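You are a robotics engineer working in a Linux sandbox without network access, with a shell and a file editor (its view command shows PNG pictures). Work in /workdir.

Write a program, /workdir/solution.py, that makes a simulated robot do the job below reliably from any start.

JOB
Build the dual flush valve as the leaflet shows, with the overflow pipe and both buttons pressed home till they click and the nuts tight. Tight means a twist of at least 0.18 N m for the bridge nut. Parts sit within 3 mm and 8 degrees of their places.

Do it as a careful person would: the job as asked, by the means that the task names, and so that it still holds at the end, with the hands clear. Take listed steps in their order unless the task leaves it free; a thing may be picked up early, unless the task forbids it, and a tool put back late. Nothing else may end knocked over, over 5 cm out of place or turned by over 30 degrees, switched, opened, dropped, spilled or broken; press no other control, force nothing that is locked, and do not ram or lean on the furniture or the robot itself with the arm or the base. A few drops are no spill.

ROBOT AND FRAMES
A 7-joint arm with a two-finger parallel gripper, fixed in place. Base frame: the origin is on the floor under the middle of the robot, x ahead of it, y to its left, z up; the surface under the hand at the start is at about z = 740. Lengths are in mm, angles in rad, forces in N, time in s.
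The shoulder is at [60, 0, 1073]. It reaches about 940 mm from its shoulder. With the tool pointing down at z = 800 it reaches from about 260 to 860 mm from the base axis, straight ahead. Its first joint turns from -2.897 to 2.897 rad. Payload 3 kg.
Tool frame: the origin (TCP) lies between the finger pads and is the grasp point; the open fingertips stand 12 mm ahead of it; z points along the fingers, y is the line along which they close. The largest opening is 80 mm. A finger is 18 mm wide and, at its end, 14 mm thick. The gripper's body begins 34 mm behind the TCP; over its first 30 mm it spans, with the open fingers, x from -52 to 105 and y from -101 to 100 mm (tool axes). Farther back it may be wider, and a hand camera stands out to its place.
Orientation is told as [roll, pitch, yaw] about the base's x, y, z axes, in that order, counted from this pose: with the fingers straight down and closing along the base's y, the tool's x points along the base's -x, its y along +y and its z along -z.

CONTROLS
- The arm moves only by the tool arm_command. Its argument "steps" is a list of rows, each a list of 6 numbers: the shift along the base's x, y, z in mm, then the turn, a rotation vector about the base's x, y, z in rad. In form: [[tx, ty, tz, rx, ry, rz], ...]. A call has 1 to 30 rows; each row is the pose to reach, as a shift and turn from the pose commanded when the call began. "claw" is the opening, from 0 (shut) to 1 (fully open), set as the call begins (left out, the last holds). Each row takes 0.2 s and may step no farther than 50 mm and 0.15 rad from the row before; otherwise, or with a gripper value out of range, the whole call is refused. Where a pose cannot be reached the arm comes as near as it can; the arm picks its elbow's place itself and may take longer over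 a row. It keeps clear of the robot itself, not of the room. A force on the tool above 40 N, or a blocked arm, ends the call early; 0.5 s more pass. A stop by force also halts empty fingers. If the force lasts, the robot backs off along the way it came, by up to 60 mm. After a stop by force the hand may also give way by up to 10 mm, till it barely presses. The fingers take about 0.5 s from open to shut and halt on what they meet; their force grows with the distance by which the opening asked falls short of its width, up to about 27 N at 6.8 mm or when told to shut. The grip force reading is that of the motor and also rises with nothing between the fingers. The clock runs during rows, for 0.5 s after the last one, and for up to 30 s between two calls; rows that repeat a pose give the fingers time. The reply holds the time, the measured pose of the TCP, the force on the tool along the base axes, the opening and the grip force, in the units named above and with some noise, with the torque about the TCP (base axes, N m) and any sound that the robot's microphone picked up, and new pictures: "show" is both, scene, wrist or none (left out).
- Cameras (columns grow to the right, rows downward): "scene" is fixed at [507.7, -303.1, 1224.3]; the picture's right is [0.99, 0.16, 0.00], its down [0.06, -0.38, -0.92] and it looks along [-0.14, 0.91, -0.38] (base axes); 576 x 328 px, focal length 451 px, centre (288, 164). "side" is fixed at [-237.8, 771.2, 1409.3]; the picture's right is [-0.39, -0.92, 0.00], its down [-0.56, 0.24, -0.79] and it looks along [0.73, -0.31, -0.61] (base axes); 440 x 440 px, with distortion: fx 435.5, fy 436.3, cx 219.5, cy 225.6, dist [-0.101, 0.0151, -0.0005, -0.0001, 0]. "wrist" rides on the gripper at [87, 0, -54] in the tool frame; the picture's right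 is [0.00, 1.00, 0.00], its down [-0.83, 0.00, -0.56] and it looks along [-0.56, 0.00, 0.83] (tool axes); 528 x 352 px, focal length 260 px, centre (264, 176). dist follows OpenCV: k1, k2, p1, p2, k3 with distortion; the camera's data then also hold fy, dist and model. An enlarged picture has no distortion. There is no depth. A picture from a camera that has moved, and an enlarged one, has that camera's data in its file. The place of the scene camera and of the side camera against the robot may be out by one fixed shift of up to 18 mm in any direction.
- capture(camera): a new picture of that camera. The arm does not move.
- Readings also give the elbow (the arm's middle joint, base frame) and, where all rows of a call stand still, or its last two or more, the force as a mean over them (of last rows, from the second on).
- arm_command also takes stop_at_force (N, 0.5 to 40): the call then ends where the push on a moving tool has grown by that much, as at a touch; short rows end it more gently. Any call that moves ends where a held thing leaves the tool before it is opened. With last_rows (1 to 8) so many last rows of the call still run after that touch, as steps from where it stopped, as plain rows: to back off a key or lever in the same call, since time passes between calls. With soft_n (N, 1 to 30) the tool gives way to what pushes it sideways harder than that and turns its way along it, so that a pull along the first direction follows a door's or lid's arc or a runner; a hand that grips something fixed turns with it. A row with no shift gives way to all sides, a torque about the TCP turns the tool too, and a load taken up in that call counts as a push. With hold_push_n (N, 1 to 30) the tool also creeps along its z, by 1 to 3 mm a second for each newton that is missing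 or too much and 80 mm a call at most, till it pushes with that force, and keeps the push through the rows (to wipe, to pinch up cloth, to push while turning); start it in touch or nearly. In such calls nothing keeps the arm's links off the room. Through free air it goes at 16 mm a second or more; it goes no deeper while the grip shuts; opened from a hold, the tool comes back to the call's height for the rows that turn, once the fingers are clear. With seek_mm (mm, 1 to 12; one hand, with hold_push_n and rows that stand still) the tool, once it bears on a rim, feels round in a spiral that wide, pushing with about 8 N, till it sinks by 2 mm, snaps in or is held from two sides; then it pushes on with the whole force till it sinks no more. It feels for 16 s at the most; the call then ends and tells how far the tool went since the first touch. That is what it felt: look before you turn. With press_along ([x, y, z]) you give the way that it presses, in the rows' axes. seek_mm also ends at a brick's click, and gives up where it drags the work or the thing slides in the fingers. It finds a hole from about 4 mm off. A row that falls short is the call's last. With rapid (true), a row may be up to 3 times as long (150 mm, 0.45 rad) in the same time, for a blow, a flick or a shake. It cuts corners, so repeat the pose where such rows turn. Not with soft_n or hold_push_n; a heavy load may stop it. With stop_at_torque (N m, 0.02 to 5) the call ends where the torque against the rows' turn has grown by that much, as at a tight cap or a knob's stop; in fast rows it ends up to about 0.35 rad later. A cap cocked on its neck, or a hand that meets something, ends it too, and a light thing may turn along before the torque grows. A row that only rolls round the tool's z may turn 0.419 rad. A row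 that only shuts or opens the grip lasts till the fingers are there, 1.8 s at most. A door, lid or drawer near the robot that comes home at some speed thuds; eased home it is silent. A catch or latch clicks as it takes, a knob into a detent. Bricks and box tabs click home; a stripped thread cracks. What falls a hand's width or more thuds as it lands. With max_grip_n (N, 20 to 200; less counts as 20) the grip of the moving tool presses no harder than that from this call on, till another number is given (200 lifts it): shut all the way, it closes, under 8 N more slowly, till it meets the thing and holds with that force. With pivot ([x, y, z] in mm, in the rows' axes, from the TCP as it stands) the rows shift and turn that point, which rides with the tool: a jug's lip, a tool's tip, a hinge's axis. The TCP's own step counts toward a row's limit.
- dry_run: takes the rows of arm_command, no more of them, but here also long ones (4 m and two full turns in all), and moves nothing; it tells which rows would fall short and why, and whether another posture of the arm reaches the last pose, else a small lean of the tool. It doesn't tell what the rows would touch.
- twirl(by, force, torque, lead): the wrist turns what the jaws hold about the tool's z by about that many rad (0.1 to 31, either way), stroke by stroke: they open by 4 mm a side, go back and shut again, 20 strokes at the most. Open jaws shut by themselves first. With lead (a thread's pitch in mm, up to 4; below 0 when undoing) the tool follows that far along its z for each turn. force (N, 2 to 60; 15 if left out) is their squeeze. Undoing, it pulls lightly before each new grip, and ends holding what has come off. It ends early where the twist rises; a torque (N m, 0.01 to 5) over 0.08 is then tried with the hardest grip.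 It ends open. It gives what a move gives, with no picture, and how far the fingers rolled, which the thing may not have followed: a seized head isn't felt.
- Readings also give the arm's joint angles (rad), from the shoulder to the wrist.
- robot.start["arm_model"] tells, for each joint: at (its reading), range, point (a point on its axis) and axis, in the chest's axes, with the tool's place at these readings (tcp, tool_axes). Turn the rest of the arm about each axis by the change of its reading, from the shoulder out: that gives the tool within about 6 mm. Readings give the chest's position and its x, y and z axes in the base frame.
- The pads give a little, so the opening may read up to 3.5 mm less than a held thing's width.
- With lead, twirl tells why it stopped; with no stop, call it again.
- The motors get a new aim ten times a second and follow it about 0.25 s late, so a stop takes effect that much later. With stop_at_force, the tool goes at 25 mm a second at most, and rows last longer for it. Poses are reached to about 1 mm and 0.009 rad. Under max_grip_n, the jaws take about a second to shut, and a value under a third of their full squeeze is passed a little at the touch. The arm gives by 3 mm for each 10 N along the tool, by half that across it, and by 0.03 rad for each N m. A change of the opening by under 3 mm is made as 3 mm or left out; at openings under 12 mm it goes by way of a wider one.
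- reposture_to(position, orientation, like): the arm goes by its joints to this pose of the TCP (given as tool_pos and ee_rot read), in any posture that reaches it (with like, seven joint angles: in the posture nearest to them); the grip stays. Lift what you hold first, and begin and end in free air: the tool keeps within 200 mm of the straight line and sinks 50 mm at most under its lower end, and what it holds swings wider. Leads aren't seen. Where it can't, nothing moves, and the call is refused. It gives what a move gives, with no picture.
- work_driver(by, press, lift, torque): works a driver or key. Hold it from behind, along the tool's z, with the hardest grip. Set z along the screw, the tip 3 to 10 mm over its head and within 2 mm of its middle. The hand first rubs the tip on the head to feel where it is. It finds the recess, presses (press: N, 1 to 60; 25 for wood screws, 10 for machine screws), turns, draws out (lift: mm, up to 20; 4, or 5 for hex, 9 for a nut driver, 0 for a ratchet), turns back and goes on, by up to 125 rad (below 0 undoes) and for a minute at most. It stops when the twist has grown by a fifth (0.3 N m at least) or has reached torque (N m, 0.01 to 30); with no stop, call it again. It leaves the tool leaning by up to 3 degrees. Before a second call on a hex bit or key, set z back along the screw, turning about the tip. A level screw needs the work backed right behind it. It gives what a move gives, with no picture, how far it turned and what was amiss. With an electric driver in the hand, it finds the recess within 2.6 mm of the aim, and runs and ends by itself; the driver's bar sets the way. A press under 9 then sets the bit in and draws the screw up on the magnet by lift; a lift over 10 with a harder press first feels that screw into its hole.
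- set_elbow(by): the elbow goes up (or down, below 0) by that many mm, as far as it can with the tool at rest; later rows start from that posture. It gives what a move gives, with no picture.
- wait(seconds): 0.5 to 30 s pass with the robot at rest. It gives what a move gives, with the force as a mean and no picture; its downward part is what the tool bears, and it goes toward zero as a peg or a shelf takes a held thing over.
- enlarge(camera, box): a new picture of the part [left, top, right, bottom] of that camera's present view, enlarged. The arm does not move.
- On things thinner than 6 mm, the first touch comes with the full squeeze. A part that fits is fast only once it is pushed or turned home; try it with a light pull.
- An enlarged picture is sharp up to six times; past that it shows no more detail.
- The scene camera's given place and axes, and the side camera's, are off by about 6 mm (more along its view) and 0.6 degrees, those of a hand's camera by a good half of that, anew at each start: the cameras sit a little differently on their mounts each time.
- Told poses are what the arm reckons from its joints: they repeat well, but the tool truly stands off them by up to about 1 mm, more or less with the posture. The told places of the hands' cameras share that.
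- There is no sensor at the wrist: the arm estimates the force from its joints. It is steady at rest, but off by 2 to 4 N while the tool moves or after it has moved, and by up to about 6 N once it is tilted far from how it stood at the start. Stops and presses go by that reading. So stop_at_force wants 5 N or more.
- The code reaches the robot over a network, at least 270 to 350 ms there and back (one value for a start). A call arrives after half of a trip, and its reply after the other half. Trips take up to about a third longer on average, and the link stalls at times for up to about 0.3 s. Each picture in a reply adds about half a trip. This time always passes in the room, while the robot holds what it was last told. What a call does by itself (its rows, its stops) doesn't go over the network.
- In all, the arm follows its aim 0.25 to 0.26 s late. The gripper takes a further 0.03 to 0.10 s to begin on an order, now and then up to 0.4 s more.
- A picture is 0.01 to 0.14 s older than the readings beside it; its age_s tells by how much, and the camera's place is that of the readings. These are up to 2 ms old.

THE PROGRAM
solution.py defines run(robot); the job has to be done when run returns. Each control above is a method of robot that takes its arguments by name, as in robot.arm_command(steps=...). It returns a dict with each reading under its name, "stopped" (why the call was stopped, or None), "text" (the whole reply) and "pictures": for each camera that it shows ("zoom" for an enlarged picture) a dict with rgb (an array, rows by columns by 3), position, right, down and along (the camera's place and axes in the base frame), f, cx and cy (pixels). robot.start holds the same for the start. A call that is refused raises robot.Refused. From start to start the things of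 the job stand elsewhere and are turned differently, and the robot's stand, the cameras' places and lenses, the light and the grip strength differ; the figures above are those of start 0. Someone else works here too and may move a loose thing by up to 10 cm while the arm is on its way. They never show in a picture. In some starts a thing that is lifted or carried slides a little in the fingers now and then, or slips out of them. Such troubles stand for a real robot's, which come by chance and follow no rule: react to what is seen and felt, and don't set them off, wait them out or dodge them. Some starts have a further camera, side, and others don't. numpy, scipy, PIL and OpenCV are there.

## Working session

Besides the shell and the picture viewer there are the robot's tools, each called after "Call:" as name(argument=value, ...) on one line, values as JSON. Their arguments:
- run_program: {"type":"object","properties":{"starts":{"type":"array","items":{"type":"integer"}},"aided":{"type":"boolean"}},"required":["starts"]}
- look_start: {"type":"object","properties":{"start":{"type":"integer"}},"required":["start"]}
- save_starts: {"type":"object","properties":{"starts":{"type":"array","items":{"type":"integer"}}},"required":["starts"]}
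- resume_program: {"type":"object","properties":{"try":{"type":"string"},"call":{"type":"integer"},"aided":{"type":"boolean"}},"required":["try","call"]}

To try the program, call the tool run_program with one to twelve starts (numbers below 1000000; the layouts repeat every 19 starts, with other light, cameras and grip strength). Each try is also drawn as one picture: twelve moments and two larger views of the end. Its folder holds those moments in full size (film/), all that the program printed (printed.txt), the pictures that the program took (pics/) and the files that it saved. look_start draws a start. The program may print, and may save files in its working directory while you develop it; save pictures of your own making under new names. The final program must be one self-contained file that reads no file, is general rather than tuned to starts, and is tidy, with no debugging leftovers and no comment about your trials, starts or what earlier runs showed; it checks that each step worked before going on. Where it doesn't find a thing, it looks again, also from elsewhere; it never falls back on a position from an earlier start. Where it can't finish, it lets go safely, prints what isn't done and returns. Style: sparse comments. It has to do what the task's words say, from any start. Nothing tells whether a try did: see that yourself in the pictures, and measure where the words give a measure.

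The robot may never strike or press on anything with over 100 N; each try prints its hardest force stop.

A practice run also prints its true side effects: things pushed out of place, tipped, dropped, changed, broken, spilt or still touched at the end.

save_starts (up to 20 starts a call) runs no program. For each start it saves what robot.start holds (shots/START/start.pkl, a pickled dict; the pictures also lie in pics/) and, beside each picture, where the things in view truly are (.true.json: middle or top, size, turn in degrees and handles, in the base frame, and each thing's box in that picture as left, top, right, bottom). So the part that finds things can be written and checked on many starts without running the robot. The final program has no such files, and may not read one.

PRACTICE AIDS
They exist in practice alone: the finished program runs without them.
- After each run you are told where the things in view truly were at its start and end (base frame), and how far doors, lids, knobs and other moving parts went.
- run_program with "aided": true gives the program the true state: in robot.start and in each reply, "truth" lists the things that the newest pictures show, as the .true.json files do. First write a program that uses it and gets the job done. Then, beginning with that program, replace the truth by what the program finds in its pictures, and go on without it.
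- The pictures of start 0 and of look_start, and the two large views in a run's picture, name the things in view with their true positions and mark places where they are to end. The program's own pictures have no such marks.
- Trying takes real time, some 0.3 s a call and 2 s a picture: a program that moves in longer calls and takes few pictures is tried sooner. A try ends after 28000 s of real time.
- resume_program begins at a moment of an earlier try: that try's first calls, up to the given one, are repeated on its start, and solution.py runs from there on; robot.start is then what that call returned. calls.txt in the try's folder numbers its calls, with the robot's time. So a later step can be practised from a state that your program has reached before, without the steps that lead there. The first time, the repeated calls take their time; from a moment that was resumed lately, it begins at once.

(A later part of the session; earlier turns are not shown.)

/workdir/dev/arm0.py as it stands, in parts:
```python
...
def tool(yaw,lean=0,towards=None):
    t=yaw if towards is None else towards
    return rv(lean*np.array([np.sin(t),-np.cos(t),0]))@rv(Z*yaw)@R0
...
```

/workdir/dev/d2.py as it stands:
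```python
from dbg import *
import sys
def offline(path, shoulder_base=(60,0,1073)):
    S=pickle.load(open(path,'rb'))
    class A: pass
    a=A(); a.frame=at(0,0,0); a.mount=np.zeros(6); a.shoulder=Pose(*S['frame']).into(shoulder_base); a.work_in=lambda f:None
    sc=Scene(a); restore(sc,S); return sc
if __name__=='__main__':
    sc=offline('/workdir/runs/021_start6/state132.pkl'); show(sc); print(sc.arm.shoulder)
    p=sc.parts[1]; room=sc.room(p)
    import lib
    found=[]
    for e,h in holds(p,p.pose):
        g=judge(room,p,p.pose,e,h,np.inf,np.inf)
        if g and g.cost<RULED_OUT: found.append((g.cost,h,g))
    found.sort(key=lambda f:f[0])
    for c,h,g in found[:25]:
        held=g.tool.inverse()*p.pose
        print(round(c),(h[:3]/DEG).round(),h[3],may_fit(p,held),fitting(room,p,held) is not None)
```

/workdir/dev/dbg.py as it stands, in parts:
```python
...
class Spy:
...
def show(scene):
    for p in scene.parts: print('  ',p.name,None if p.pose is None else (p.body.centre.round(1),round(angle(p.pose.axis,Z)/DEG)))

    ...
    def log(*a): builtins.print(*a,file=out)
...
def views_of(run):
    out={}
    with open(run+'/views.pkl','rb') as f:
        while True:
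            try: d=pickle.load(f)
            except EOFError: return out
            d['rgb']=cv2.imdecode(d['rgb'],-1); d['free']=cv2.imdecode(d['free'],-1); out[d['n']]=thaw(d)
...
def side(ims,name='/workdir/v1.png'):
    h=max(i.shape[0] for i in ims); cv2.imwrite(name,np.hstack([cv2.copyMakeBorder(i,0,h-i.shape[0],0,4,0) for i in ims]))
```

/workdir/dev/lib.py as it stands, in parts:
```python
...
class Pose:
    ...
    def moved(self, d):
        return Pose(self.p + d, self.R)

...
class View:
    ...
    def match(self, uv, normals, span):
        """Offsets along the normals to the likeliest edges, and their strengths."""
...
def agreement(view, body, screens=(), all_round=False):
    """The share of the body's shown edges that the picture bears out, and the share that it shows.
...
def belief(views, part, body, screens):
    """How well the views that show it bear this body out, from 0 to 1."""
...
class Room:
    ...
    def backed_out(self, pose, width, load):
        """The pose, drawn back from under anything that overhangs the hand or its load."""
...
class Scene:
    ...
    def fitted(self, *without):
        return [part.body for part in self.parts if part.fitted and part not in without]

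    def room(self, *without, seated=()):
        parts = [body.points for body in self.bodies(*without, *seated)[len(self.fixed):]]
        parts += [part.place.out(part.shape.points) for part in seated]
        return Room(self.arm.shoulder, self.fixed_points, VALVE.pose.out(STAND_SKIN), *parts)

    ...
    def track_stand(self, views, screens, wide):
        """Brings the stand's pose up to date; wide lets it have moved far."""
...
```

Call:
run_program(starts=[400,401,402,404,405,408,409,410], aided=true)

```text
start 400: the program ran to its end; ended at 2112 s after 1066 calls; force stops 0; side effects: none; picture: runs/036_start400/film.png
truly, at the start (base frame, mm): flush seal middle [190.0, 699.0, 761.0], turned -45.0 degrees; lift tube middle [201.0, 848.0, 756.0], turned 130.0 degrees; ballast ring middle [104.0, 650.0, 754.0], turned -76.0 degrees; large float middle [120.0, 479.0, 762.0], turned 74.0 degrees; small float middle [-9.0, 568.0, 757.0], turned -157.0 degrees; valve bridge middle [281.0, 322.0, 755.0], turned 126.0 degrees; green push rod middle [478.0, 363.0, 777.0], turned 139.0 degrees; blue push rod middle [209.0, 764.0, 768.0], turned -52.0 degrees; overflow pipe middle [48.0, 748.0, 801.0], turned -45.0 degrees; bridge nut middle [275.0, 452.0, 756.0], turned 158.0 degrees; small flush button middle [436.0, 551.0, 751.0], turned -35.0 degrees; bridge nut middle [61.0, 519.0, 756.0], turned -120.0 degrees; large flush button middle [514.0, 412.0, 756.0], turned -132.0 degrees; flush valve stand middle [276.0, 587.0, 831.0], turned -45.0 degrees; apricot towel middle [535.0, 201.0, 759.0], its own corners [[410.0, 203.0, 747.0], [543.0, 77.0, 747.0], [659.0, 211.0, 792.0], [542.0, 338.0, 747.0]], 30% lying open; towel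 basket middle [540.0, 207.0, 757.0], turned -45.0 degrees
truly, at the end (base frame, mm): flush seal middle [267.0, 579.0, 781.0], turned 32.0 degrees; lift tube middle [268.0, 578.0, 824.0], turned -48.0 degrees; ballast ring middle [268.0, 578.0, 794.0], turned -98.0 degrees; large float middle [268.0, 579.0, 813.0], turned 66.0 degrees; small float middle [268.0, 579.0, 836.0], turned 84.0 degrees; valve bridge middle [268.0, 579.0, 890.0], turned 135.0 degrees; green push rod middle [256.0, 591.0, 898.0], turned -114.0 degrees; blue push rod middle [279.0, 567.0, 898.0], turned -41.0 degrees; overflow pipe middle [304.0, 615.0, 818.0], turned -110.0 degrees; bridge nut middle [228.0, 618.0, 903.0], turned -159.0 degrees; small flush button middle [256.0, 591.0, 925.0], turned -29.0 degrees; bridge nut middle [307.0, 539.0, 903.0], turned -106.0 degrees; large flush button middle [279.0, 567.0, 925.0], turned -114.0 degrees; flush valve stand middle [276.0, 587.0, 831.0], turned -45.0 degrees; flush valve board middle [229.0, 540.0, 758.0], turned -45.0 degrees; flush valve leaflet middle [489.0, 744.0, 873.0], turned -34.0 degrees
stress set() /workdir/runs/036_start400
Setback: the arm stopped on its way: stopped in row 21: the held thing left the tool; the commanded pose is now the measured one.
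The valve is built.

start 401: the program ran to its end; ended at 2017 s after 1013 calls; force stops 0; side effects: none; picture: runs/036_start401/film.png
truly, at the start (base frame, mm): flush seal middle [437.0, 663.0, 761.0], turned -45.0 degrees; lift tube middle [395.0, 751.0, 789.0], turned -110.0 degrees; ballast ring middle [570.0, 378.0, 754.0], turned 96.0 degrees; large float middle [234.0, 614.0, 762.0], turned 106.0 degrees; small float middle [359.0, 621.0, 759.0], turned -45.0 degrees; valve bridge middle [460.0, 342.0, 755.0], turned -51.0 degrees; green push rod middle [636.0, 332.0, 777.0], turned -17.0 degrees; blue push rod middle [474.0, 449.0, 777.0], turned 153.0 degrees; overflow pipe middle [296.0, 713.0, 801.0], turned -45.0 degrees; bridge nut middle [369.0, 513.0, 756.0], turned -5.0 degrees; small flush button middle [631.0, 484.0, 756.0], turned 145.0 degrees; bridge nut middle [509.0, 251.0, 754.0], turned -50.0 degrees; large flush button middle [658.0, 528.0, 754.0], turned -28.0 degrees
truly, at the end (base frame, mm): flush seal middle [514.0, 542.0, 781.0], turned -34.0 degrees; lift tube middle [515.0, 542.0, 824.0], turned -70.0 degrees; ballast ring middle [514.0, 542.0, 794.0], turned 96.0 degrees; large float middle [514.0, 542.0, 813.0], turned 117.0 degrees; small float middle [515.0, 542.0, 836.0], turned -33.0 degrees; valve bridge middle [514.0, 542.0, 890.0], turned -45.0 degrees; green push rod middle [503.0, 554.0, 898.0], turned 19.0 degrees; blue push rod middle [526.0, 530.0, 898.0], turned 171.0 degrees; overflow pipe middle [551.0, 579.0, 818.0], turned -113.0 degrees; bridge nut middle [474.0, 582.0, 903.0], turned 39.0 degrees; small flush button middle [503.0, 554.0, 925.0], turned 102.0 degrees;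 bridge nut middle [554.0, 502.0, 903.0], turned 62.0 degrees; large flush button middle [526.0, 530.0, 925.0], turned 147.0 degrees; flush valve stand middle [523.0, 550.0, 831.0], turned -45.0 degrees; flush valve board middle [476.0, 504.0, 758.0], turned -45.0 degrees; flush valve leaflet middle [674.0, 742.0, 873.0], turned -51.0 degrees
stress set() /workdir/runs/036_start401
The valve is built.

start 402: the program ran to its end; ended at 3284 s after 1684 calls; force stops 0; side effects: none; picture: runs/036_start402/film.png
truly, at the start (base frame, mm): flush seal middle [472.0, 628.0, 761.0], turned -45.0 degrees; lift tube middle [535.0, 385.0, 789.0], turned 50.0 degrees; ballast ring middle [307.0, 499.0, 754.0], turned 170.0 degrees; large float middle [329.0, 573.0, 762.0], turned 51.0 degrees; small float middle [418.0, 713.0, 759.0], turned 32.0 degrees; valve bridge middle [590.0, 276.0, 755.0], turned 138.0 degrees; green push rod middle [386.0, 417.0, 777.0], turned -101.0 degrees; blue push rod middle [663.0, 284.0, 777.0], turned -169.0 degrees; overflow pipe middle [331.0, 677.0, 801.0], turned -45.0 degrees; bridge nut middle [746.0, 422.0, 756.0], turned -178.0 degrees; small flush button middle [342.0, 447.0, 756.0], turned 72.0 degrees; bridge nut middle [407.0, 511.0, 756.0], turned 116.0 degrees; large flush button middle [745.0, 337.0, 756.0], turned 169.0 degrees; flush valve board middle [511.0, 469.0, 758.0], turned -45.0 degrees; flush valve stand middle [559.0, 516.0, 831.0], turned -45.0 degrees
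truly, at the end (base frame, mm): flush seal middle [547.0, 522.0, 781.0], turned -33.0 degrees; lift tube middle [546.0, 522.0, 824.0], turned 77.0 degrees; ballast ring middle [545.0, 522.0, 794.0], turned -79.0 degrees; large float middle [545.0, 522.0, 813.0], turned 62.0 degrees; small float middle [545.0, 522.0, 836.0], turned 68.0 degrees; valve bridge middle [520.0, 507.0, 890.0], turned -77.0 degrees; green push rod middle [565.0, 322.0, 757.0], turned 17.0 degrees; blue push rod middle [673.0, 320.0, 757.0], turned 163.0 degrees; overflow pipe middle [583.0, 559.0, 818.0], turned -87.0 degrees; bridge nut middle [586.0, 483.0, 903.0], turned -77.0 degrees; small flush button middle [346.0, 459.0, 756.0], turned 71.0 degrees; bridge nut middle [506.0, 561.0, 903.0], turned -21.0 degrees; large flush button middle [747.0, 339.0, 756.0], turned 168.0 degrees; flush valve board middle [515.0, 476.0, 758.0], turned -46.0 degrees; flush valve stand middle [555.0, 530.0, 831.0], turned -44.0 degrees; apricot towel middle [817.0, 130.0, 759.0], its own corners [[693.0, 133.0, 747.0], [826.0, 6.0, 747.0], [942.0, 140.0, 792.0], [824.0, 268.0, 747.0]], 30% lying open
stress {2, 11, 7} /workdir/runs/036_start402
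Setback: STRESS drop of ballast ring over its place, off by 2.6.
Setback: the valve bridge isn't where it was.
Setback: STRESS drop of left bridge nut over its place, off by 2.6.
Setback: the left bridge nut isn't on the stand.
Setback: the fingers missed the left bridge nut.
Setback: the arm stopped on its way: stopped in row 7: the force on the tool changed by as much as was asked; the commanded pose now lies on the row's line, as far along as the tool got.
Setback: the arm stopped on its way: stopped in row 6: the force on the tool changed by as much as was asked; the commanded pose now lies on the row's line, as far along as the tool got.
Setback: the arm stopped on its way: stopped in row 5: the force on the tool changed by as much as was asked; the commanded pose now lies on the row's line, as far along as the tool got.
Setback: the stand doesn't show where it was.
Setback: the stand doesn't show where it was.
Setback: the stand doesn't show where it was.
Setback: the stand doesn't show where it was.
Setback: the stand doesn't show where it was.
Setback: the stand doesn't show where it was.
Setback: the stand doesn't show where it was.
Setback: the stand doesn't show where it was.
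Stopped: the stand doesn't show where it was.
Not in place: green push rod, blue push rod, small button, large button.

start 404: the program ran to its end; ended at 2372 s after 1136 calls; force stops 0; side effects: none; picture: runs/036_start404/film.png
truly, at the start (base frame, mm): flush seal middle [472.0, 557.0, 761.0], turned -45.0 degrees; lift tube middle [396.0, 591.0, 789.0], turned -171.0 degrees; ballast ring middle [267.0, 480.0, 754.0], turned 148.0 degrees; large float middle [393.0, 321.0, 762.0], turned -104.0 degrees; small float middle [321.0, 382.0, 757.0], turned -88.0 degrees; valve bridge middle [578.0, 197.0, 755.0], turned -45.0 degrees; green push rod middle [542.0, 623.0, 748.0], turned 142.0 degrees; blue push rod middle [745.0, 216.0, 777.0], turned -168.0 degrees; overflow pipe middle [331.0, 607.0, 801.0], turned -45.0 degrees; bridge nut middle [585.0, 281.0, 756.0], turned -45.0 degrees; small flush button middle [448.0, 493.0, 756.0], turned 106.0 degrees; bridge nut middle [644.0, 330.0, 756.0], turned -120.0 degrees; large flush button middle [769.0, 265.0, 756.0], turned -126.0 degrees
truly, at the end (base frame, mm): flush seal middle [550.0, 437.0, 781.0], turned -75.0 degrees; lift tube middle [550.0, 437.0, 824.0], turned 58.0 degrees; ballast ring middle [549.0, 437.0, 794.0], turned 157.0 degrees; large float middle [550.0, 437.0, 813.0], turned -87.0 degrees; small float middle [550.0, 436.0, 836.0], turned -163.0 degrees; valve bridge middle [551.0, 437.0, 890.0], turned -45.0 degrees; green push rod middle [539.0, 449.0, 898.0], turned 173.0 degrees; blue push rod middle [563.0, 426.0, 898.0], turned -163.0 degrees; overflow pipe middle [587.0, 473.0, 818.0], turned -73.0 degrees; bridge nut middle [511.0,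 476.0, 903.0], turned 32.0 degrees; small flush button middle [539.0, 449.0, 925.0], turned 69.0 degrees; bridge nut middle [590.0, 397.0, 903.0], turned 107.0 degrees; large flush button middle [563.0, 426.0, 925.0], turned -86.0 degrees; flush valve stand middle [559.0, 445.0, 831.0], turned -45.0 degrees; flush valve board middle [512.0, 398.0, 758.0], turned -45.0 degrees; flush valve leaflet middle [698.0, 655.0, 873.0], turned -58.0 degrees
stress {0, 8, 5} /workdir/runs/036_start404
Setback: STRESS drop of flush seal over its place, off by 1.4.
Setback: the ballast ring isn't where it was.
Setback: STRESS drop of overflow pipe over its place, off by 1.2.
Setback: STRESS drop of right bridge nut over its place, off by 1.4.
Setback: the right bridge nut isn't on the stand.
Setback: the arm stopped on its way: stopped in row 3: the held thing left the tool; the commanded pose is now the measured one.
The valve is built.

start 405: the program ran to its end; ended at 1752 s after 888 calls; force stops 0; side effects: none; picture: runs/036_start405/film.png
truly, at the start (base frame, mm): flush seal middle [402.0, 699.0, 761.0], turned -45.0 degrees; lift tube middle [367.0, 779.0, 789.0], turned -91.0 degrees; ballast ring middle [374.0, 544.0, 754.0], turned 113.0 degrees; large float middle [193.0, 602.0, 762.0], turned -166.0 degrees; small float middle [293.0, 666.0, 759.0], turned 30.0 degrees; valve bridge middle [453.0, 370.0, 755.0], turned 131.0 degrees; green push rod middle [504.0, 285.0, 777.0], turned 140.0 degrees; blue push rod middle [347.0, 436.0, 777.0], turned 49.0 degrees; overflow pipe middle [260.0, 748.0, 801.0], turned -45.0 degrees; bridge nut middle [711.0, 384.0, 756.0], turned -159.0 degrees; small flush button middle [605.0, 337.0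, 756.0], turned 159.0 degrees; bridge nut middle [669.0, 419.0, 756.0], turned -116.0 degrees; large flush button middle [603.0, 457.0, 756.0], turned 50.0 degrees
truly, at the end (base frame, mm): flush seal middle [479.0, 578.0, 781.0], turned -147.0 degrees; lift tube middle [479.0, 579.0, 824.0], turned -46.0 degrees; ballast ring middle [479.0, 579.0, 794.0], turned 148.0 degrees; large float middle [479.0, 579.0, 813.0], turned -178.0 degrees; small float middle [479.0, 578.0, 836.0], turned 30.0 degrees; valve bridge middle [479.0, 579.0, 890.0], turned -45.0 degrees; green push rod middle [467.0, 590.0, 898.0], turned 164.0 degrees; blue push rod middle [490.0, 567.0, 898.0], turned 60.0 degrees; overflow pipe middle [515.0, 615.0, 818.0], turned -106.0 degrees; bridge nut middle [439.0, 617.0, 903.0], turned -165.0 degrees; small flush button middle [467.0, 590.0, 925.0], turned -105.0 degrees; bridge nut middle [519.0, 538.0, 903.0], turned -74.0 degrees; large flush button middle [490.0, 567.0, 925.0], turned 75.0 degrees; flush valve stand middle [487.0, 586.0, 831.0], turned -45.0 degrees; flush valve board middle [441.0, 540.0, 758.0], turned -45.0 degrees; flush valve leaflet middle [643.0, 756.0, 873.0], turned -54.0 degrees
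stress {1, 10, 6} /workdir/runs/036_start405
Setback: STRESS drop of lift tube over its place, off by 0.6.
Setback: the small float isn't where it was.
Setback: STRESS drop of valve bridge over its place, off by 1.8.
Setback: STRESS drop of blue push rod over its place, off by 1.7.
The valve is built.

start 408: the program ran to its end; ended at 1923 s after 896 calls; force stops 0; side effects: none; picture: runs/036_start408/film.png
truly, at the start (base frame, mm): flush seal middle [437.0, 663.0, 761.0], turned -45.0 degrees; lift tube middle [409.0, 764.0, 789.0], turned -7.0 degrees; ballast ring middle [366.0, 561.0, 754.0], turned 70.0 degrees; large float middle [287.0, 639.0, 762.0], turned -144.0 degrees; small float middle [161.0, 615.0, 758.0], turned -64.0 degrees; valve bridge middle [543.0, 303.0, 755.0], turned -45.0 degrees; green push rod middle [643.0, 497.0, 777.0], turned -11.0 degrees; blue push rod middle [387.0, 477.0, 777.0], turned 139.0 degrees; overflow pipe middle [296.0, 713.0, 801.0], turned -45.0 degrees; bridge nut middle [505.0, 267.0, 752.0], turned -56.0 degrees; small flush button middle [337.0, 496.0, 756.0], turned 124.0 degrees; bridge nut middle [646.0, 305.0, 756.0], turned 70.0 degrees; large flush button middle [581.0, 356.0, 756.0], turned -112.0 degrees; apricot towel middle [782.0, 166.0, 759.0], its own corners [[657.0, 168.0, 747.0], [790.0, 42.0, 747.0], [906.0, 176.0, 792.0], [789.0, 303.0, 747.0]], 30% lying open; towel basket middle [787.0, 172.0, 757.0], turned -45.0 degrees
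truly, at the end (base frame, mm): flush seal middle [515.0, 543.0, 781.0], turned -33.0 degrees; lift tube middle [514.0, 543.0, 824.0], turned 28.0 degrees; ballast ring middle [514.0, 542.0, 794.0], turned 96.0 degrees; large float middle [515.0, 543.0, 813.0], turned -123.0 degrees; small float middle [514.0, 543.0, 836.0], turned -60.0 degrees; valve bridge middle [515.0, 543.0, 890.0], turned -45.0 degrees; green push rod middle [503.0, 555.0, 898.0], turned -41.0 degrees; blue push rod middle [526.0, 532.0, 898.0], turned 147.0 degrees; overflow pipe middle [551.0, 579.0, 818.0], turned -106.0 degrees; bridge nut middle [554.0, 503.0, 903.0], turned -57.0 degrees; small flush button middle [503.0, 555.0, 925.0], turned 134.0 degrees; bridge nut middle [475.0, 582.0, 903.0], turned 108.0 degrees; large flush button middle [526.0, 532.0, 925.0], turned -76.0 degrees; flush valve stand middle [523.0, 551.0, 831.0], turned -45.0 degrees; flush valve board middle [476.0, 504.0, 758.0], turned -45.0 degrees; flush valve leaflet middle [745.0, 668.0, 873.0], turned -35.0 degrees
stress {2, 3, 4, 6} /workdir/runs/036_start408
Setback: STRESS drop of ballast ring over its place, off by 0.6.
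Setback: STRESS drop of large float over its place, off by 1.4.
Setback: STRESS drop of small float over its place, off by 2.0.
Setback: STRESS drop of valve bridge over its place, off by 2.9.
The valve is built.

start 409: the program ran to its end; ended at 1728 s after 883 calls; force stops 0; side effects: none; picture: runs/036_start409/film.png
truly, at the start (base frame, mm): flush seal middle [366.0, 663.0, 761.0], turned -45.0 degrees; lift tube middle [320.0, 723.0, 789.0], turned -45.0 degrees; ballast ring middle [360.0, 480.0, 754.0], turned -21.0 degrees; large float middle [135.0, 586.0, 762.0], turned 64.0 degrees; small float middle [215.0, 509.0, 759.0], turned 87.0 degrees; valve bridge middle [405.0, 343.0, 755.0], turned 106.0 degrees; green push rod middle [575.0, 286.0, 777.0], turned 97.0 degrees; blue push rod middle [285.0, 532.0, 777.0], turned 24.0 degrees; overflow pipe middle [225.0, 713.0, 801.0], turned -45.0 degrees; bridge nut middle [680.0, 360.0, 756.0], turned 165.0 degrees; small flush button middle [408.0, 453.0, 756.0], turned -38.0 degrees; bridge nut middle [624.0, 340.0, 756.0], turned 72.0 degrees; large flush button middle [484.0, 407.0, 756.0], turned -29.0 degrees; flush valve board middle [405.0, 504.0, 758.0], turned -45.0 degrees; flush valve stand middle [453.0, 552.0, 831.0], turned -45.0 degrees; flush valve leaflet middle [649.0, 643.0, 873.0], turned -42.0 degrees
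truly, at the end (base frame, mm): flush seal middle [445.0, 543.0, 781.0], turned 34.0 degrees; lift tube middle [445.0, 543.0, 824.0], turned -69.0 degrees; ballast ring middle [445.0, 543.0, 794.0], turned -21.0 degrees; large float middle [445.0, 542.0, 813.0], turned 40.0 degrees; small float middle [445.0, 543.0, 836.0], turned 111.0 degrees; valve bridge middle [445.0, 542.0, 890.0], turned 135.0 degrees; green push rod middle [433.0, 555.0, 898.0], turned 133.0 degrees; blue push rod middle [457.0, 531.0, 898.0], turned 29.0 degrees; overflow pipe middle [481.0, 579.0, 818.0], turned -84.0 degrees; bridge nut middle [405.0, 582.0, 903.0], turned -145.0 degrees; small flush button middle [433.0, 555.0, 925.0], turned -20.0 degrees; bridge nut middle [484.0, 503.0, 903.0], turned 87.0 degrees; large flush button middle [457.0, 531.0, 925.0], turned 1.0 degrees; flush valve stand middle [453.0, 551.0, 831.0], turned -45.0 degrees; flush valve board middle [405.0, 504.0, 758.0], turned -45.0 degrees; flush valve leaflet middle [649.0, 643.0, 873.0], turned -42.0 degrees
stress {8, 10, 5, 6} /workdir/runs/036_start409
Setback: STRESS drop of overflow pipe over its place, off by 1.1.
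Setback: STRESS drop of valve bridge over its place, off by 0.6.
Setback: STRESS drop of right bridge nut over its place, off by 3.0.
Setback: the right bridge nut isn't on the stand.
Setback: STRESS drop of blue push rod over its place, off by 2.1.
The valve is built.

start 410: the program ran to its end; ended at 2459 s after 1183 calls; force stops 0; side effects: none; picture: runs/036_start410/film.png
truly, at the start (base frame, mm): flush seal middle [402.0, 699.0, 761.0], turned -45.0 degrees; lift tube middle [269.0, 664.0, 789.0], turned -44.0 degrees; ballast ring middle [341.0, 614.0, 754.0], turned -50.0 degrees; large float middle [343.0, 514.0, 762.0], turned -175.0 degrees; small float middle [168.0, 605.0, 757.0], turned 14.0 degrees; valve bridge middle [467.0, 377.0, 755.0], turned 133.0 degrees; green push rod middle [612.0, 315.0, 777.0], turned -141.0 degrees; blue push rod middle [512.0, 412.0, 777.0], turned 11.0 degrees; overflow pipe middle [260.0, 748.0, 801.0], turned -45.0 degrees; bridge nut middle [464.0, 725.0, 752.0], turned -75.0 degrees; small flush button middle [623.0, 377.0, 756.0], turned -15.0 degrees; bridge nut middle [633.0, 542.0, 756.0], turned 48.0 degrees; large flush button middle [711.0, 442.0, 756.0], turned -45.0 degrees; apricot towel middle [747.0, 201.0, 759.0], its own corners [[622.0, 204.0, 747.0], [755.0, 77.0, 747.0], [871.0, 211.0, 792.0], [754.0, 338.0, 747.0]], 30% lying open; towel basket middle [752.0, 207.0, 757.0], turned -45.0 degrees
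truly, at the end (base frame, mm): flush seal middle [479.0, 579.0, 781.0], turned -147.0 degrees; lift tube middle [479.0, 578.0, 824.0], turned 104.0 degrees; ballast ring middle [480.0, 578.0, 794.0], turned -78.0 degrees; large float middle [479.0, 578.0, 813.0], turned -168.0 degrees; small float middle [480.0, 578.0, 836.0], turned -108.0 degrees; valve bridge middle [480.0, 579.0, 890.0], turned 135.0 degrees; green push rod middle [468.0, 591.0, 898.0], turned -105.0 degrees; blue push rod middle [492.0, 566.0, 898.0], turned 29.0 degrees; overflow pipe middle [517.0, 615.0, 818.0], turned 120.0 degrees; bridge nut middle [519.0, 538.0, 903.0], turned -175.0 degrees; small flush button middle [468.0, 591.0, 925.0], turned -9.0 degrees; bridge nut middle [440.0, 618.0, 903.0], turned 76.0 degrees; large flush button middle [492.0, 566.0, 925.0], turned 57.0 degrees; flush valve stand middle [488.0, 587.0, 831.0], turned -45.0 degrees; flush valve board middle [441.0, 540.0, 758.0], turned -45.0 degrees; flush valve leaflet middle [629.0, 786.0, 873.0], turned -43.0 degrees
stress {1, 4, 5, 7} /workdir/runs/036_start410
Setback: the arm stopped on its way: stopped in row 3: the held thing left the tool; the commanded pose is now the measured one.
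Setback: STRESS drop of lift tube over its place, off by 2.6.
Setback: STRESS drop of small float over its place, off by 1.2.
Setback: STRESS drop of overflow pipe over its place, off by 1.3.
Setback: the arm stopped on its way: stopped in row 26: the held thing left the tool; the commanded pose is now the measured one.
Setback: STRESS drop of left bridge nut over its place, off by 0.6.
The valve is built.
```

```bash
cd /workdir; n=$(grep -n "== bring valve bridge" runs/036_start402/log.txt | head -1 | cut -d: -f1); sed -n "$n,\$p" runs/036_start402/log.txt | cut -c1-190 | head -190
```

```text
== bring valve bridge #475 t734 real987
  again valve bridge (array([ 192.1, -135.3,    5.6]), 0)
  take lean0 pitch0 cost24 w46 True
Setback: the valve bridge isn't where it was.
== survey  #487 t760 real1007
  stand [0.75 0.76 0.73 0.54 0.76 0.7 ] [0.07 0.44] -0.001
  again valve bridge None
    id valve bridge pan 0.81 [126. -82.   6.] 0
  missing [] tilted []
== bring valve bridge #541 t823 real1066
  again valve bridge (array([126.3, -81.8,   5.7]), 0)
  take lean0 pitch0 cost25 w46 True
  held 0.64 [ 0.12  0.56 -0.34] [-0.01 -0.    0.  ]
  held 0.76 [-0.02 -0.47 -0.52] [ 0. -0. -0.]
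  stand [0.87] [-0.06  0.28] -0.000
  push 7 True [ 0.12 -0.06 -0.29] [ 0.71 -0.42  1.8 ]
  push 7 True [-0.42  0.18  0.59] [0.57 0.42 1.4 ]
== secure valve bridge #581 t894 real1136
  stand [0.8  0.78] [-0.02  0.5 ] -0.002
  guide 0.74 [-0.96  0.45  0.23] tilt 0
== bring left bridge nut #590 t904 real1147
  again left bridge nut (array([-103.1,  -99.1,    7.6]), 0)
  take lean0 pitch0 cost21 w41 True
  held 0.79 [ 0.22 -0.1   0.47] [-0.01  0.    0.  ]
  held 0.88 [0.05 0.41 0.17] [-0.  0.  0.]
  stand [0.61] [0.39 0.11] 0.001
  #614 arm_command ['claw'] F [0.9, 0.0, 1.1] w 33.2 ['mean force: [1.22, -0.04, 0.85]', 'heard: thud']
Setback: STRESS drop of left bridge nut over its place, off by 2.6.
== secure left bridge nut #620 t960 real1202
  stand [0.84 0.76] [-0.15  0.27] -0.001
  guide 0.14 [ 0.18 -0.07  0.33] tilt 0
  stand [0.83 0.75 0.61] [-0.18  0.23] -0.002
  guide 0.15 [ 0.07 -0.1   1.46] tilt 0
  stand [0.85 0.75 0.61 0.69] [-0.18  0.28] -0.002
  guide 0.14 [ 0.11 -0.06  1.45] tilt 0
Setback: the left bridge nut isn't on the stand.
== survey  #649 t1016 real1249
  stand [0.7  0.78 0.76 0.62 0.6  0.33] [0.19 0.21] -0.001
    id left bridge nut pan 0.60 [-126.   42.   14.] 64
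    id left bridge nut [698, 703] 0.59 [-126.   41.   14.] 64
    id left bridge nut pan 0.61 [-126.   42.   14.] 65
    id left bridge nut [706, 709] 0.62 [-126.   42.   14.] 64
  missing [] tilted [('left bridge nut', 64)]
== bring left bridge nut #709 t1118 real1372
    id left bridge nut [712, 715] 0.61 [-125.   41.   14.] 64
  again left bridge nut (array([-125.5,   41.5,   14.1]), 64)
  take lean8 pitch62 cost217 w41 False
Setback: the fingers missed the left bridge nut.
== survey  #726 t1185 real1453
  #727 arm_command ['stop_at_force'] F [0.5, 0.6, -4.4] w 18.7 ['stopped in row 7:']
Setback: the arm stopped on its way: stopped in row 7: the force on the tool changed by as much as was asked; the commanded pose now lies on the row's line, as far along as the tool got.
  #729 arm_command ['stop_at_force'] F [-1.3, 2.9, -8.2] w 18.7 ['stopped in row 4:']
== survey  #729 t1191 real1476
  #730 arm_command ['stop_at_force'] F [-2.9, 2.7, -6.2] w 18.7 ['stopped in row 6:']
Setback: the arm stopped on its way: stopped in row 6: the force on the tool changed by as much as was asked; the commanded pose now lies on the row's line, as far along as the tool got.
  #732 arm_command ['stop_at_force'] F [-1.4, 3.9, -7.4] w 18.7 ['stopped in row 5:']
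== survey  #732 t1197 real1497
  #733 arm_command ['stop_at_force'] F [-3.1, 3.9, -7.6] w 18.7 ['stopped in row 5:']
Setback: the arm stopped on its way: stopped in row 5: the force on the tool changed by as much as was asked; the commanded pose now lies on the row's line, as far along as the tool got.
  #735 arm_command ['stop_at_force'] F [3.6, 2.9, -0.1] w 18.7 ['stopped in row 4:']
== survey  #735 t1202 real1516
  stand [0.56 0.59 0.65 0.37 0.58 0.5 ] [-13.11   7.05] 0.008
    id left bridge nut [788, 791] 0.54 [-113.   40.   13.] 91
    id left bridge nut [794, 797, 801, 804] 0.53 [-113.   40.   14.] 90
  again left bridge nut (array([-113. ,   39.8,   13.8]), 90)
  again green push rod None
  again blue push rod None
    id small button [819, 822] 0.79 [-110. -178.    7.] 0
  again small button (array([-109.7, -178.3,    7.1]), 0)
    id green push rod pan 0.53 [ -45. -198.    1.] 98
    id green push rod [825, 828] 0.67 [ -44. -198.    2.] 99
    id blue push rod pan 0.34 [211. -30.   8.] 91
    id blue push rod [831, 834] 0.71 [220. -45.   7.] 90
  missing [] tilted [('left bridge nut', 90), ('green push rod', 99), ('blue push rod', 90)]
== bring left bridge nut #834 t1371 real1671
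    id left bridge nut [838, 841] 0.54 [-113.   40.   14.] 91
  again left bridge nut (array([-112.7,   39.9,   13.6]), 91)
== nudge left bridge nut #841 t1382 real1726
  stroke False 129 (array([-96.87,  19.22,  30.23]), array([-142.82,   54.24,   30.23]), array([ 0.54,  0.12, -0.83]))
  #848 arm_command ['stop_at_force'] F [1.1, 0.3, 2.3] w 0.0 ['stopped in row 3:']
== bring left bridge nut #849 t1435 real1800
    id left bridge nut [855, 860] 0.72 [-127.   59.    9.] 18
  again left bridge nut (array([-127.4,   59.1,    9.2]), 18)
  take lean26 pitch43 cost93 w40 False
  held 0.74 [-0.67 -0.17  1.37] [0. 0. 0.]
== set_down  #869 t1489 real1856
== bring left bridge nut #879 t1520 real1894
    id left bridge nut [884, 887] 0.67 [ 139. -130.    7.] 0
  again left bridge nut (array([ 139.3, -130.2,    7.5]), 0)
  take lean0 pitch0 cost20 w41 True
  held 0.79 [ 0.29  0.29 -0.2 ] [-0.02  0.    0.  ]
  held 0.78 [ 0.05 -0.28  0.  ] [-0. -0.  0.]
  stand [0.65] [-13.04   6.66] 0.007
  push 7 True [ 0.33 -0.02  0.18] [ 1.63 -0.49  3.8 ]
== secure left bridge nut #912 t1578 real1969
  stand [0.46 0.61] [-13.39   6.84] 0.007
  guide 0.66 [0.17 0.06 7.64] tilt 0
== tighten left bridge nut #920 t1587 real1978
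  stand [0.76] [-13.11   6.71] 0.005
  twirl 20 0.27 False [-68.48   6.39 166.44] 19.199 7 None
  twirl 20 0.27 False [-67.99   6.75 163.54] 15.533 6 None
  twirl 6 0.27 True [-67.7    5.62 163.54] 3.194 4 
  twirl 2.5 0.27 True [-67.77   5.55 163.74] 0.017 2 
== secure left bridge nut #931 t1771 real2377
  stand [0.5  0.59] [-13.47   6.66] 0.008
  guide 0.74 [ 0.14 -0.07  0.56] tilt 1
== bring right bridge nut #941 t1782 real2386
    id right bridge nut [945, 948] 0.62 [199.  82.   7.] 0
  again right bridge nut (array([199.3,  82.3,   7.4]), 0)
  take lean10 pitch10 cost43 w41 True
  held 0.92 [ 0.25  0.28 -0.1 ] [-0.02  0.    0.  ]
  held 0.90 [-0.03 -0.24  0.17] [ 0.  0. -0.]
  stand [0.69] [-13.2    6.81] 0.008
  push 7 True [ 0.58 -0.13  0.13] [ 2.76 -1.34  2.5 ]
== secure right bridge nut #971 t1841 real2453
  stand [0.48 0.56] [-13.42   7.11] 0.009
  guide 0.66 [0.25 0.08 7.45] tilt 0
== tighten right bridge nut #978 t1850 real2461
  stand [0.74] [-13.11   6.98] 0.008
  twirl 20 0.27 False [ 42.89   7.3  166.64] 19.199 7 None
  twirl 20 0.27 False [ 42.74   7.3  162.74] 15.708 6 None
  twirl 6 0.27 True [ 43.38   7.8  163.04] 4.957 7 
  twirl 2.5 0.27 True [ 43.24   7.66 162.94] 0.297 2 
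== secure right bridge nut #990 t2063 real2970
  stand [0.45 0.55] [-13.08   7.43] 0.012
  guide 0.78 [0.22 0.03 0.08] tilt 0
== bring green push rod #997 t2072 real2980
    id green push rod [1001, 1005] 0.67 [ -45. -199.    2.] 100
  again green push rod (array([ -45. , -199.4,    1.7]), 100)
  take lean5 pitch104 cost110 w24 False
  held 0.68 [-0.02 -0.03  0.39] [ 0.    0.   -0.01]
== set_down  #1014 t2110 real3011
  #1018 arm_command ['stop_at_force'] F [2.4, -0.2, 2.6] w 14.7 ['stopped in row 11']
== bring green push rod #1021 t2163 real3091
    id green push rod [1025, 1027] 0.70 [ 140. -130.    7.] 90
  again green push rod (array([ 139.8, -129.5,    7.1]), 90)
  take lean40 pitch50 cost54 w30 True
  held 0.71 [ 0.91  0.65 -0.71] [-0.02  0.    0.02]
  held 0.67 [-0.27 -0.82  0.39] [ 0.01 -0.   -0.01]
Setback: the stand doesn't show where it was.
  #1048 arm_command ['stop_at_force'] F [-0.4, -1.0, 1.2] w 14.7 ['stopped in row 11']
== survey  #1051 t2237 real3173
  stand [0.73 0.59 0.57 0.67 0.67 0.58] [-12.78   7.44] 0.015
  missing [] tilted [('green push rod', 90), ('blue push rod', 90)]
== bring green push rod #1101 t2290 real3223
    id green push rod [1104, 1106] 0.69 [ 139. -129.    7.] 91
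  again green push rod (array([ 139.1, -128.7,    7.1]), 90)
  take lean40 pitch50 cost54 w30 True
  held 0.79 [ 0.27  0.28 -0.17] [-0.01  0.    0.01]
  held 0.70 [ 0.   -0.18  0.38] [ 0.   -0.   -0.01]
Setback: the stand doesn't show where it was.
== survey  #1130 t2369 real3307
  stand [0.66 0.64 0.68 0.57 0.64 0.55] [-12.75   7.27] 0.015
  missing [] tilted [('green push rod', 90), ('blue push rod', 90)]
== bring green push rod #1178 t2417 real3355
    id green push rod [1181, 1184] 0.67 [ 140. -128.    7.] 90
  again green push rod (array([ 139.5, -127.9,    7.5]), 90)
  take lean40 pitch50 cost50 w30 True
  held 0.79 [ 0.24  0.7  -0.21] [-0.  0.  0.]
  held 0.66 [ 0.52 -0.76  0.13] [-0. -0.  0.]
Setback: the stand doesn't show where it was.
== survey  #1208 t2496 real3443
  stand [0.63 0.59 0.61 0.58 0.71 0.63] [-12.72   7.27] 0.017
  missing [] tilted [('green push rod', 90), ('blue push rod', 90)]
== bring green push rod #1256 t2545 real3492
    id green push rod [1259, 1263] 0.70 [ 140. -127.    7.] 90
  again green push rod (array([ 140.2, -126.7,    7.3]), 90)
  take lean40 pitch50 cost54 w30 True
  held 0.74 [ 0.15  0.89 -0.21] [ 0.  0. -0.]
  held 0.70 [-0.35 -0.19  0.53] [ 0.01 -0.   -0.01]
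Setback: the stand doesn't show where it was.
  #1282 arm_command ['stop_at_force'] F [1.3, -2.7, 1.2] w 14.7 ['stopped in row 11']
== survey  #1285 t2624 real3578
  stand [0.65 0.65 0.55 0.71 0.57 0.57] [-12.81   7.49] 0.016
    id green push rod [1334, 1338] 0.72 [ 141. -126.    7.] 90
  again green push rod (array([ 140.9, -126.2,    7.3]), 90)
  again large button (array([258. ,  20.3,   6.9]), 0)
  missing [] tilted [('green push rod', 90), ('blue push rod', 90)]
== bring green push rod #1345 t2700 real3649
    id green push rod [1348, 1350] 0.66 [ 141. -126.    7.] 91
  again green push rod (array([ 140.9, -126. ,    7.3]), 91)
  take lean41 pitch50 cost54 w30 True
  held 0.76 [ 0.17  0.33 -0.19] [-0.  0.  0.]
  held 0.67 [ 0.41  0.03 -0.66] [-0.01  0.    0.01]
Setback: the stand doesn't show where it was.
== survey  #1373 t2769 real3733
  stand [0.54 0.62 0.66 0.57 0.66 0.51] [-12.63   7.39] 0.015
  missing [] tilted [('green push rod', 91), ('blue push rod', 90)]
== bring green push rod #1423 t2821 real3778
    id green push rod [1426, 1428] 0.70 [ 141. -125.    7.] 91
```

```bash
cd /workdir; sed -n '716,740p' runs/036_start402/calls.txt | cut -c1-260; cd dev; cat > t2.py <<'E'
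from d2 import *
run='/workdir/runs/036_start402'
V=views_of(run)
ns=[n for n in V if 709<n<=760]; print(ns)
for n in ns[:8]: print(n,V[n].tool[0],V[n].tool[1][:,2],V[n].tool[1][:,0],V[n].width)
def sm(v): return cv2.resize(v.rgb[...,::-1],(528,352))
side([sm(V[n]) for n in ns[0:3]],'/workdir/v3.png')
a=cv2.imread('/workdir/v3.png')
side([sm(V[n]) for n in ns[3:6]],'/workdir/v3.png')
b=cv2.imread('/workdir/v3.png')
cv2.imwrite('/workdir/v3.png',np.vstack([a,b]))
sc=offline(run+'/state726.pkl'); print(sc.arm.shoulder); show(sc)
E
python t2.py
```

```text
716 1164.2 s arm_command
717 1165.5 s arm_command
718 1166.7 s arm_command
719 1170.6 s arm_command
720 1171.7 s arm_command
721 1172.0 s enlarge
722 1176.5 s arm_command
723 1178.0 s arm_command
724 1179.8 s wait
725 1182.2 s arm_command
726 1185.1 s arm_command
727 1187.3 s arm_command
728 1189.1 s wait
729 1190.8 s arm_command
730 1193.0 s arm_command
731 1194.8 s wait
732 1196.6 s arm_command
733 1198.4 s arm_command
734 1200.3 s wait
735 1202.0 s arm_command
736 1204.8 s arm_command
737 1206.3 s arm_command
738 1210.2 s arm_command
739 1210.5 s enlarge
740 1211.0 s enlarge
[712, 715, 721, 743, 750, 758]
712 [-140.21  -30.81  146.94] [-0.04  0.21 -0.98] [-0.42 -0.89 -0.17] 10.1
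715 [-45.32  28.2  208.14] [-0.  0. -1.] [ 0.99 -0.16 -0.  ] 10.1
721 [-125.45   48.12   71.84] [-0.08 -0.11 -0.99] [ 0.98 -0.21 -0.06] 40.9
743 [-214.96 -142.69  263.24] [ 0.08 -0.15 -0.99] [-0.01 -0.99  0.15] 18.7
750 [   0.42 -143.71  261.54] [ 0.01 -0.17 -0.98] [ 0.   -0.98  0.17] 18.7
758 [ 215.95 -142.75  263.04] [-0.07 -0.16 -0.99] [-0.   -0.99  0.16] 18.7
[  13.6  -705.78  324.24]
   flush seal (array([ 0.2,  0.2, 32. ]), 0)
   lift tube (array([ 0.2,  0.2, 75. ]), 0)
   ballast ring (array([ 0.2,  0.2, 45.5]), 26)
   large float (array([ 0.2,  0.2, 64.2]), 0)
   small float (array([ 0.2,  0.2, 87.4]), 0)
   overflow pipe (array([ 0.2, 52.2, 68.6]), 0)
   valve bridge (array([  0.2,   0.2, 140.3]), 0)
   left bridge nut (array([-125.6,   41.6,   14.1]), 64)
   right bridge nut (array([199. ,  78.2,   7.4]), 0)
   green push rod (array([ -52.1, -179.9,   27.9]), 0)
   blue push rod (array([238. , -77.8,  27.8]), 0)
   small button (array([-103.7, -190.4,    7.2]), 0)
   large button (array([258.8,  17.4,   6.9]), 0)
```

```bash
cd /workdir/dev; cat > t3.py <<'E'
from d2 import *
run='/workdir/runs/036_start402'
V=views_of(run); sc=offline(run+'/state726.pkl'); room=sc.room(sc.parts[7])
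b=Pose(*V[721].tool); tool=b.moved(50*b.axis)
for name,p,w in (('before',b,41),('up40',tool.moved(40*Z),18.7),('up30',tool.moved(30*Z),27)):
    print(name,p.p,np.round([room.gap(p.moved(Z*z),w) for z in range(0,130,8)],0), room.backed_out(p,w,None).p-p.p)
E
python t3.py
cat > t4.py <<'E'
from d2 import *
import re,sys
for s in sys.argv[1:]:
    run='/workdir/runs/'+s
    V=views_of(run); log=open(run+'/log.txt').read()
    heads=re.findall(r'^== (\w+) (.*?) ?#(\d+)',log,re.M)+[('end','',10**6)]
    for (tag,name,n),(_,_,m) in zip(heads,heads[1:]):
        if tag!='secure': continue
        sc=offline(run+'/state%s.pkl'%n)
        vs=[V[k] for k in V if int(n)<k<=int(m)][:8:2]
        sc.track_stand(vs,sc.fitted(),True)
        for q in sc.parts:
            if q.done:
                scr=sc.fitted(q)+[VALVE]
                print(s,n,q.name,'|%.2f %.2f'%(belief(vs,q,q.body,scr),sum(agreement(v,q.body,scr)[1] for v in vs)))
E
(python t4.py 033_start200 033_start201 033_start202 033_start203 036_start402 036_start404 > /tmp/oa.txt 2>&1 &  python t4.py 033_start204 033_start205 033_start206 033_start207 033_start208 036_start410 > /tmp/ob.txt 2>&1; wait)
cat /tmp/oa.txt /tmp/ob.txt | python -c "
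import sys,re,collections,numpy as np
D=collections.defaultdict(list)
for l in sys.stdin:
    m=re.match(r'(\S+) (\d+) (.*?) \|(\S+) (\S+)',l)
    if not m: print(l.rstrip()); continue
    D[m[3]].append((float(m[4]),float(m[5]),m[1][-3:]+'#'+m[2]))
for k,v in D.items(): print(k,len(v),'median',np.median([x[0] for x in v]),sorted(v)[:6])
"
```

```text
before [-125.45   48.12   71.84] [ 3.  2.  1.  0. -0. -0.  4. 12. 12. 12. 12. 12. 12. 12. 12. 12. 12.] [0. 0. 0.]
up40 [-129.62   42.69   62.31] [-1. -2. -3. -3. -4. -5. -5.  2.  9. 12. 12. 12. 12. 12. 12. 12. 12.] [0. 0. 0.]
up30 [-129.62   42.69   52.31] [ 7.  1. -1. -2. -3. -4. -4. -5. -0.  7. 12. 12. 12. 12. 12. 12. 12.] [0. 0. 0.]
flush seal 170 median 0.46 [(0.17, 1.27, '402#931'), (0.2, 1.28, '402#971'), (0.21, 1.25, '200#489'), (0.21, 1.25, '200#512'), (0.21, 1.28, '402#990'), (0.21, 1.42, '204#314')]
lift tube 157 median 0.52 [(0.06, 0.4, '402#971'), (0.09, 0.4, '402#990'), (0.21, 0.24, '201#685'), (0.22, 0.39, '402#931'), (0.25, 0.39, '402#912'), (0.27, 0.41, '204#612')]
ballast ring 144 median 0.0 [(0.0, 0.0, '200#355'), (0.0, 0.0, '200#452'), (0.0, 0.0, '200#489'), (0.0, 0.0, '200#512'), (0.0, 0.0, '200#548'), (0.0, 0.0, '200#569')]
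large float 132 median 0.47 [(0.04, 1.06, '402#971'), (0.07, 1.06, '402#990'), (0.09, 1.06, '402#931'), (0.15, 1.06, '402#912'), (0.24, 0.86, '201#733'), (0.27, 0.75, '202#538')]
small float 120 median 0.495 [(0.01, 1.1, '402#931'), (0.02, 1.12, '402#990'), (0.03, 1.12, '402#971'), (0.07, 1.11, '402#912'), (0.1, 0.84, '203#483'), (0.1, 1.04, '203#739')]
overflow pipe 106 median 0.61 [(0.32, 0.77, '404#1129'), (0.42, 0.78, '204#816'), (0.47, 0.82, '200#749'), (0.48, 0.87, '201#825'), (0.49, 0.79, '206#881'), (0.49, 0.91, '207#712')]
valve bridge 94 median 0.18 [(0.01, 1.51, '402#990'), (0.03, 1.07, '208#854'), (0.03, 1.51, '208#620'), (0.03, 1.51, '402#971'), (0.04, 1.15, '202#872'), (0.05, 1.51, '202#725')]
left bridge nut 69 median 0.64 [(0.47, 1.73, '204#612'), (0.49, 1.75, '208#715'), (0.5, 1.69, '208#620'), (0.51, 1.75, '410#1031'), (0.51, 1.77, '204#773'), (0.52, 1.74, '205#815')]
right bridge nut 44 median 0.655 [(0.42, 1.76, '410#1031'), (0.46, 1.77, '205#901'), (0.49, 1.74, '410#1088'), (0.49, 1.77, '201#825'), (0.51, 1.76, '201#685'), (0.52, 1.73, '208#715')]
green push rod 33 median 0.12 [(0.01, 0.6, '204#773'), (0.03, 0.49, '410#1175'), (0.04, 0.49, '201#825'), (0.05, 0.45, '207#754'), (0.05, 1.62, '208#715'), (0.06, 0.6, '207#712')]
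blue push rod 22 median 0.115 [(0.0, 0.43, '404#1129'), (0.01, 0.38, '202#915'), (0.01, 0.4, '204#816'), (0.01, 0.4, '410#1175'), (0.03, 0.4, '201#825'), (0.04, 0.4, '206#881')]
small button 11 median 0.27 [(0.15, 2.0, '207#754'), (0.18, 2.0, '200#749'), (0.19, 2.0, '205#901'), (0.24, 2.0, '201#825'), (0.24, 2.0, '203#778'), (0.27, 2.0, '410#1175')]
```

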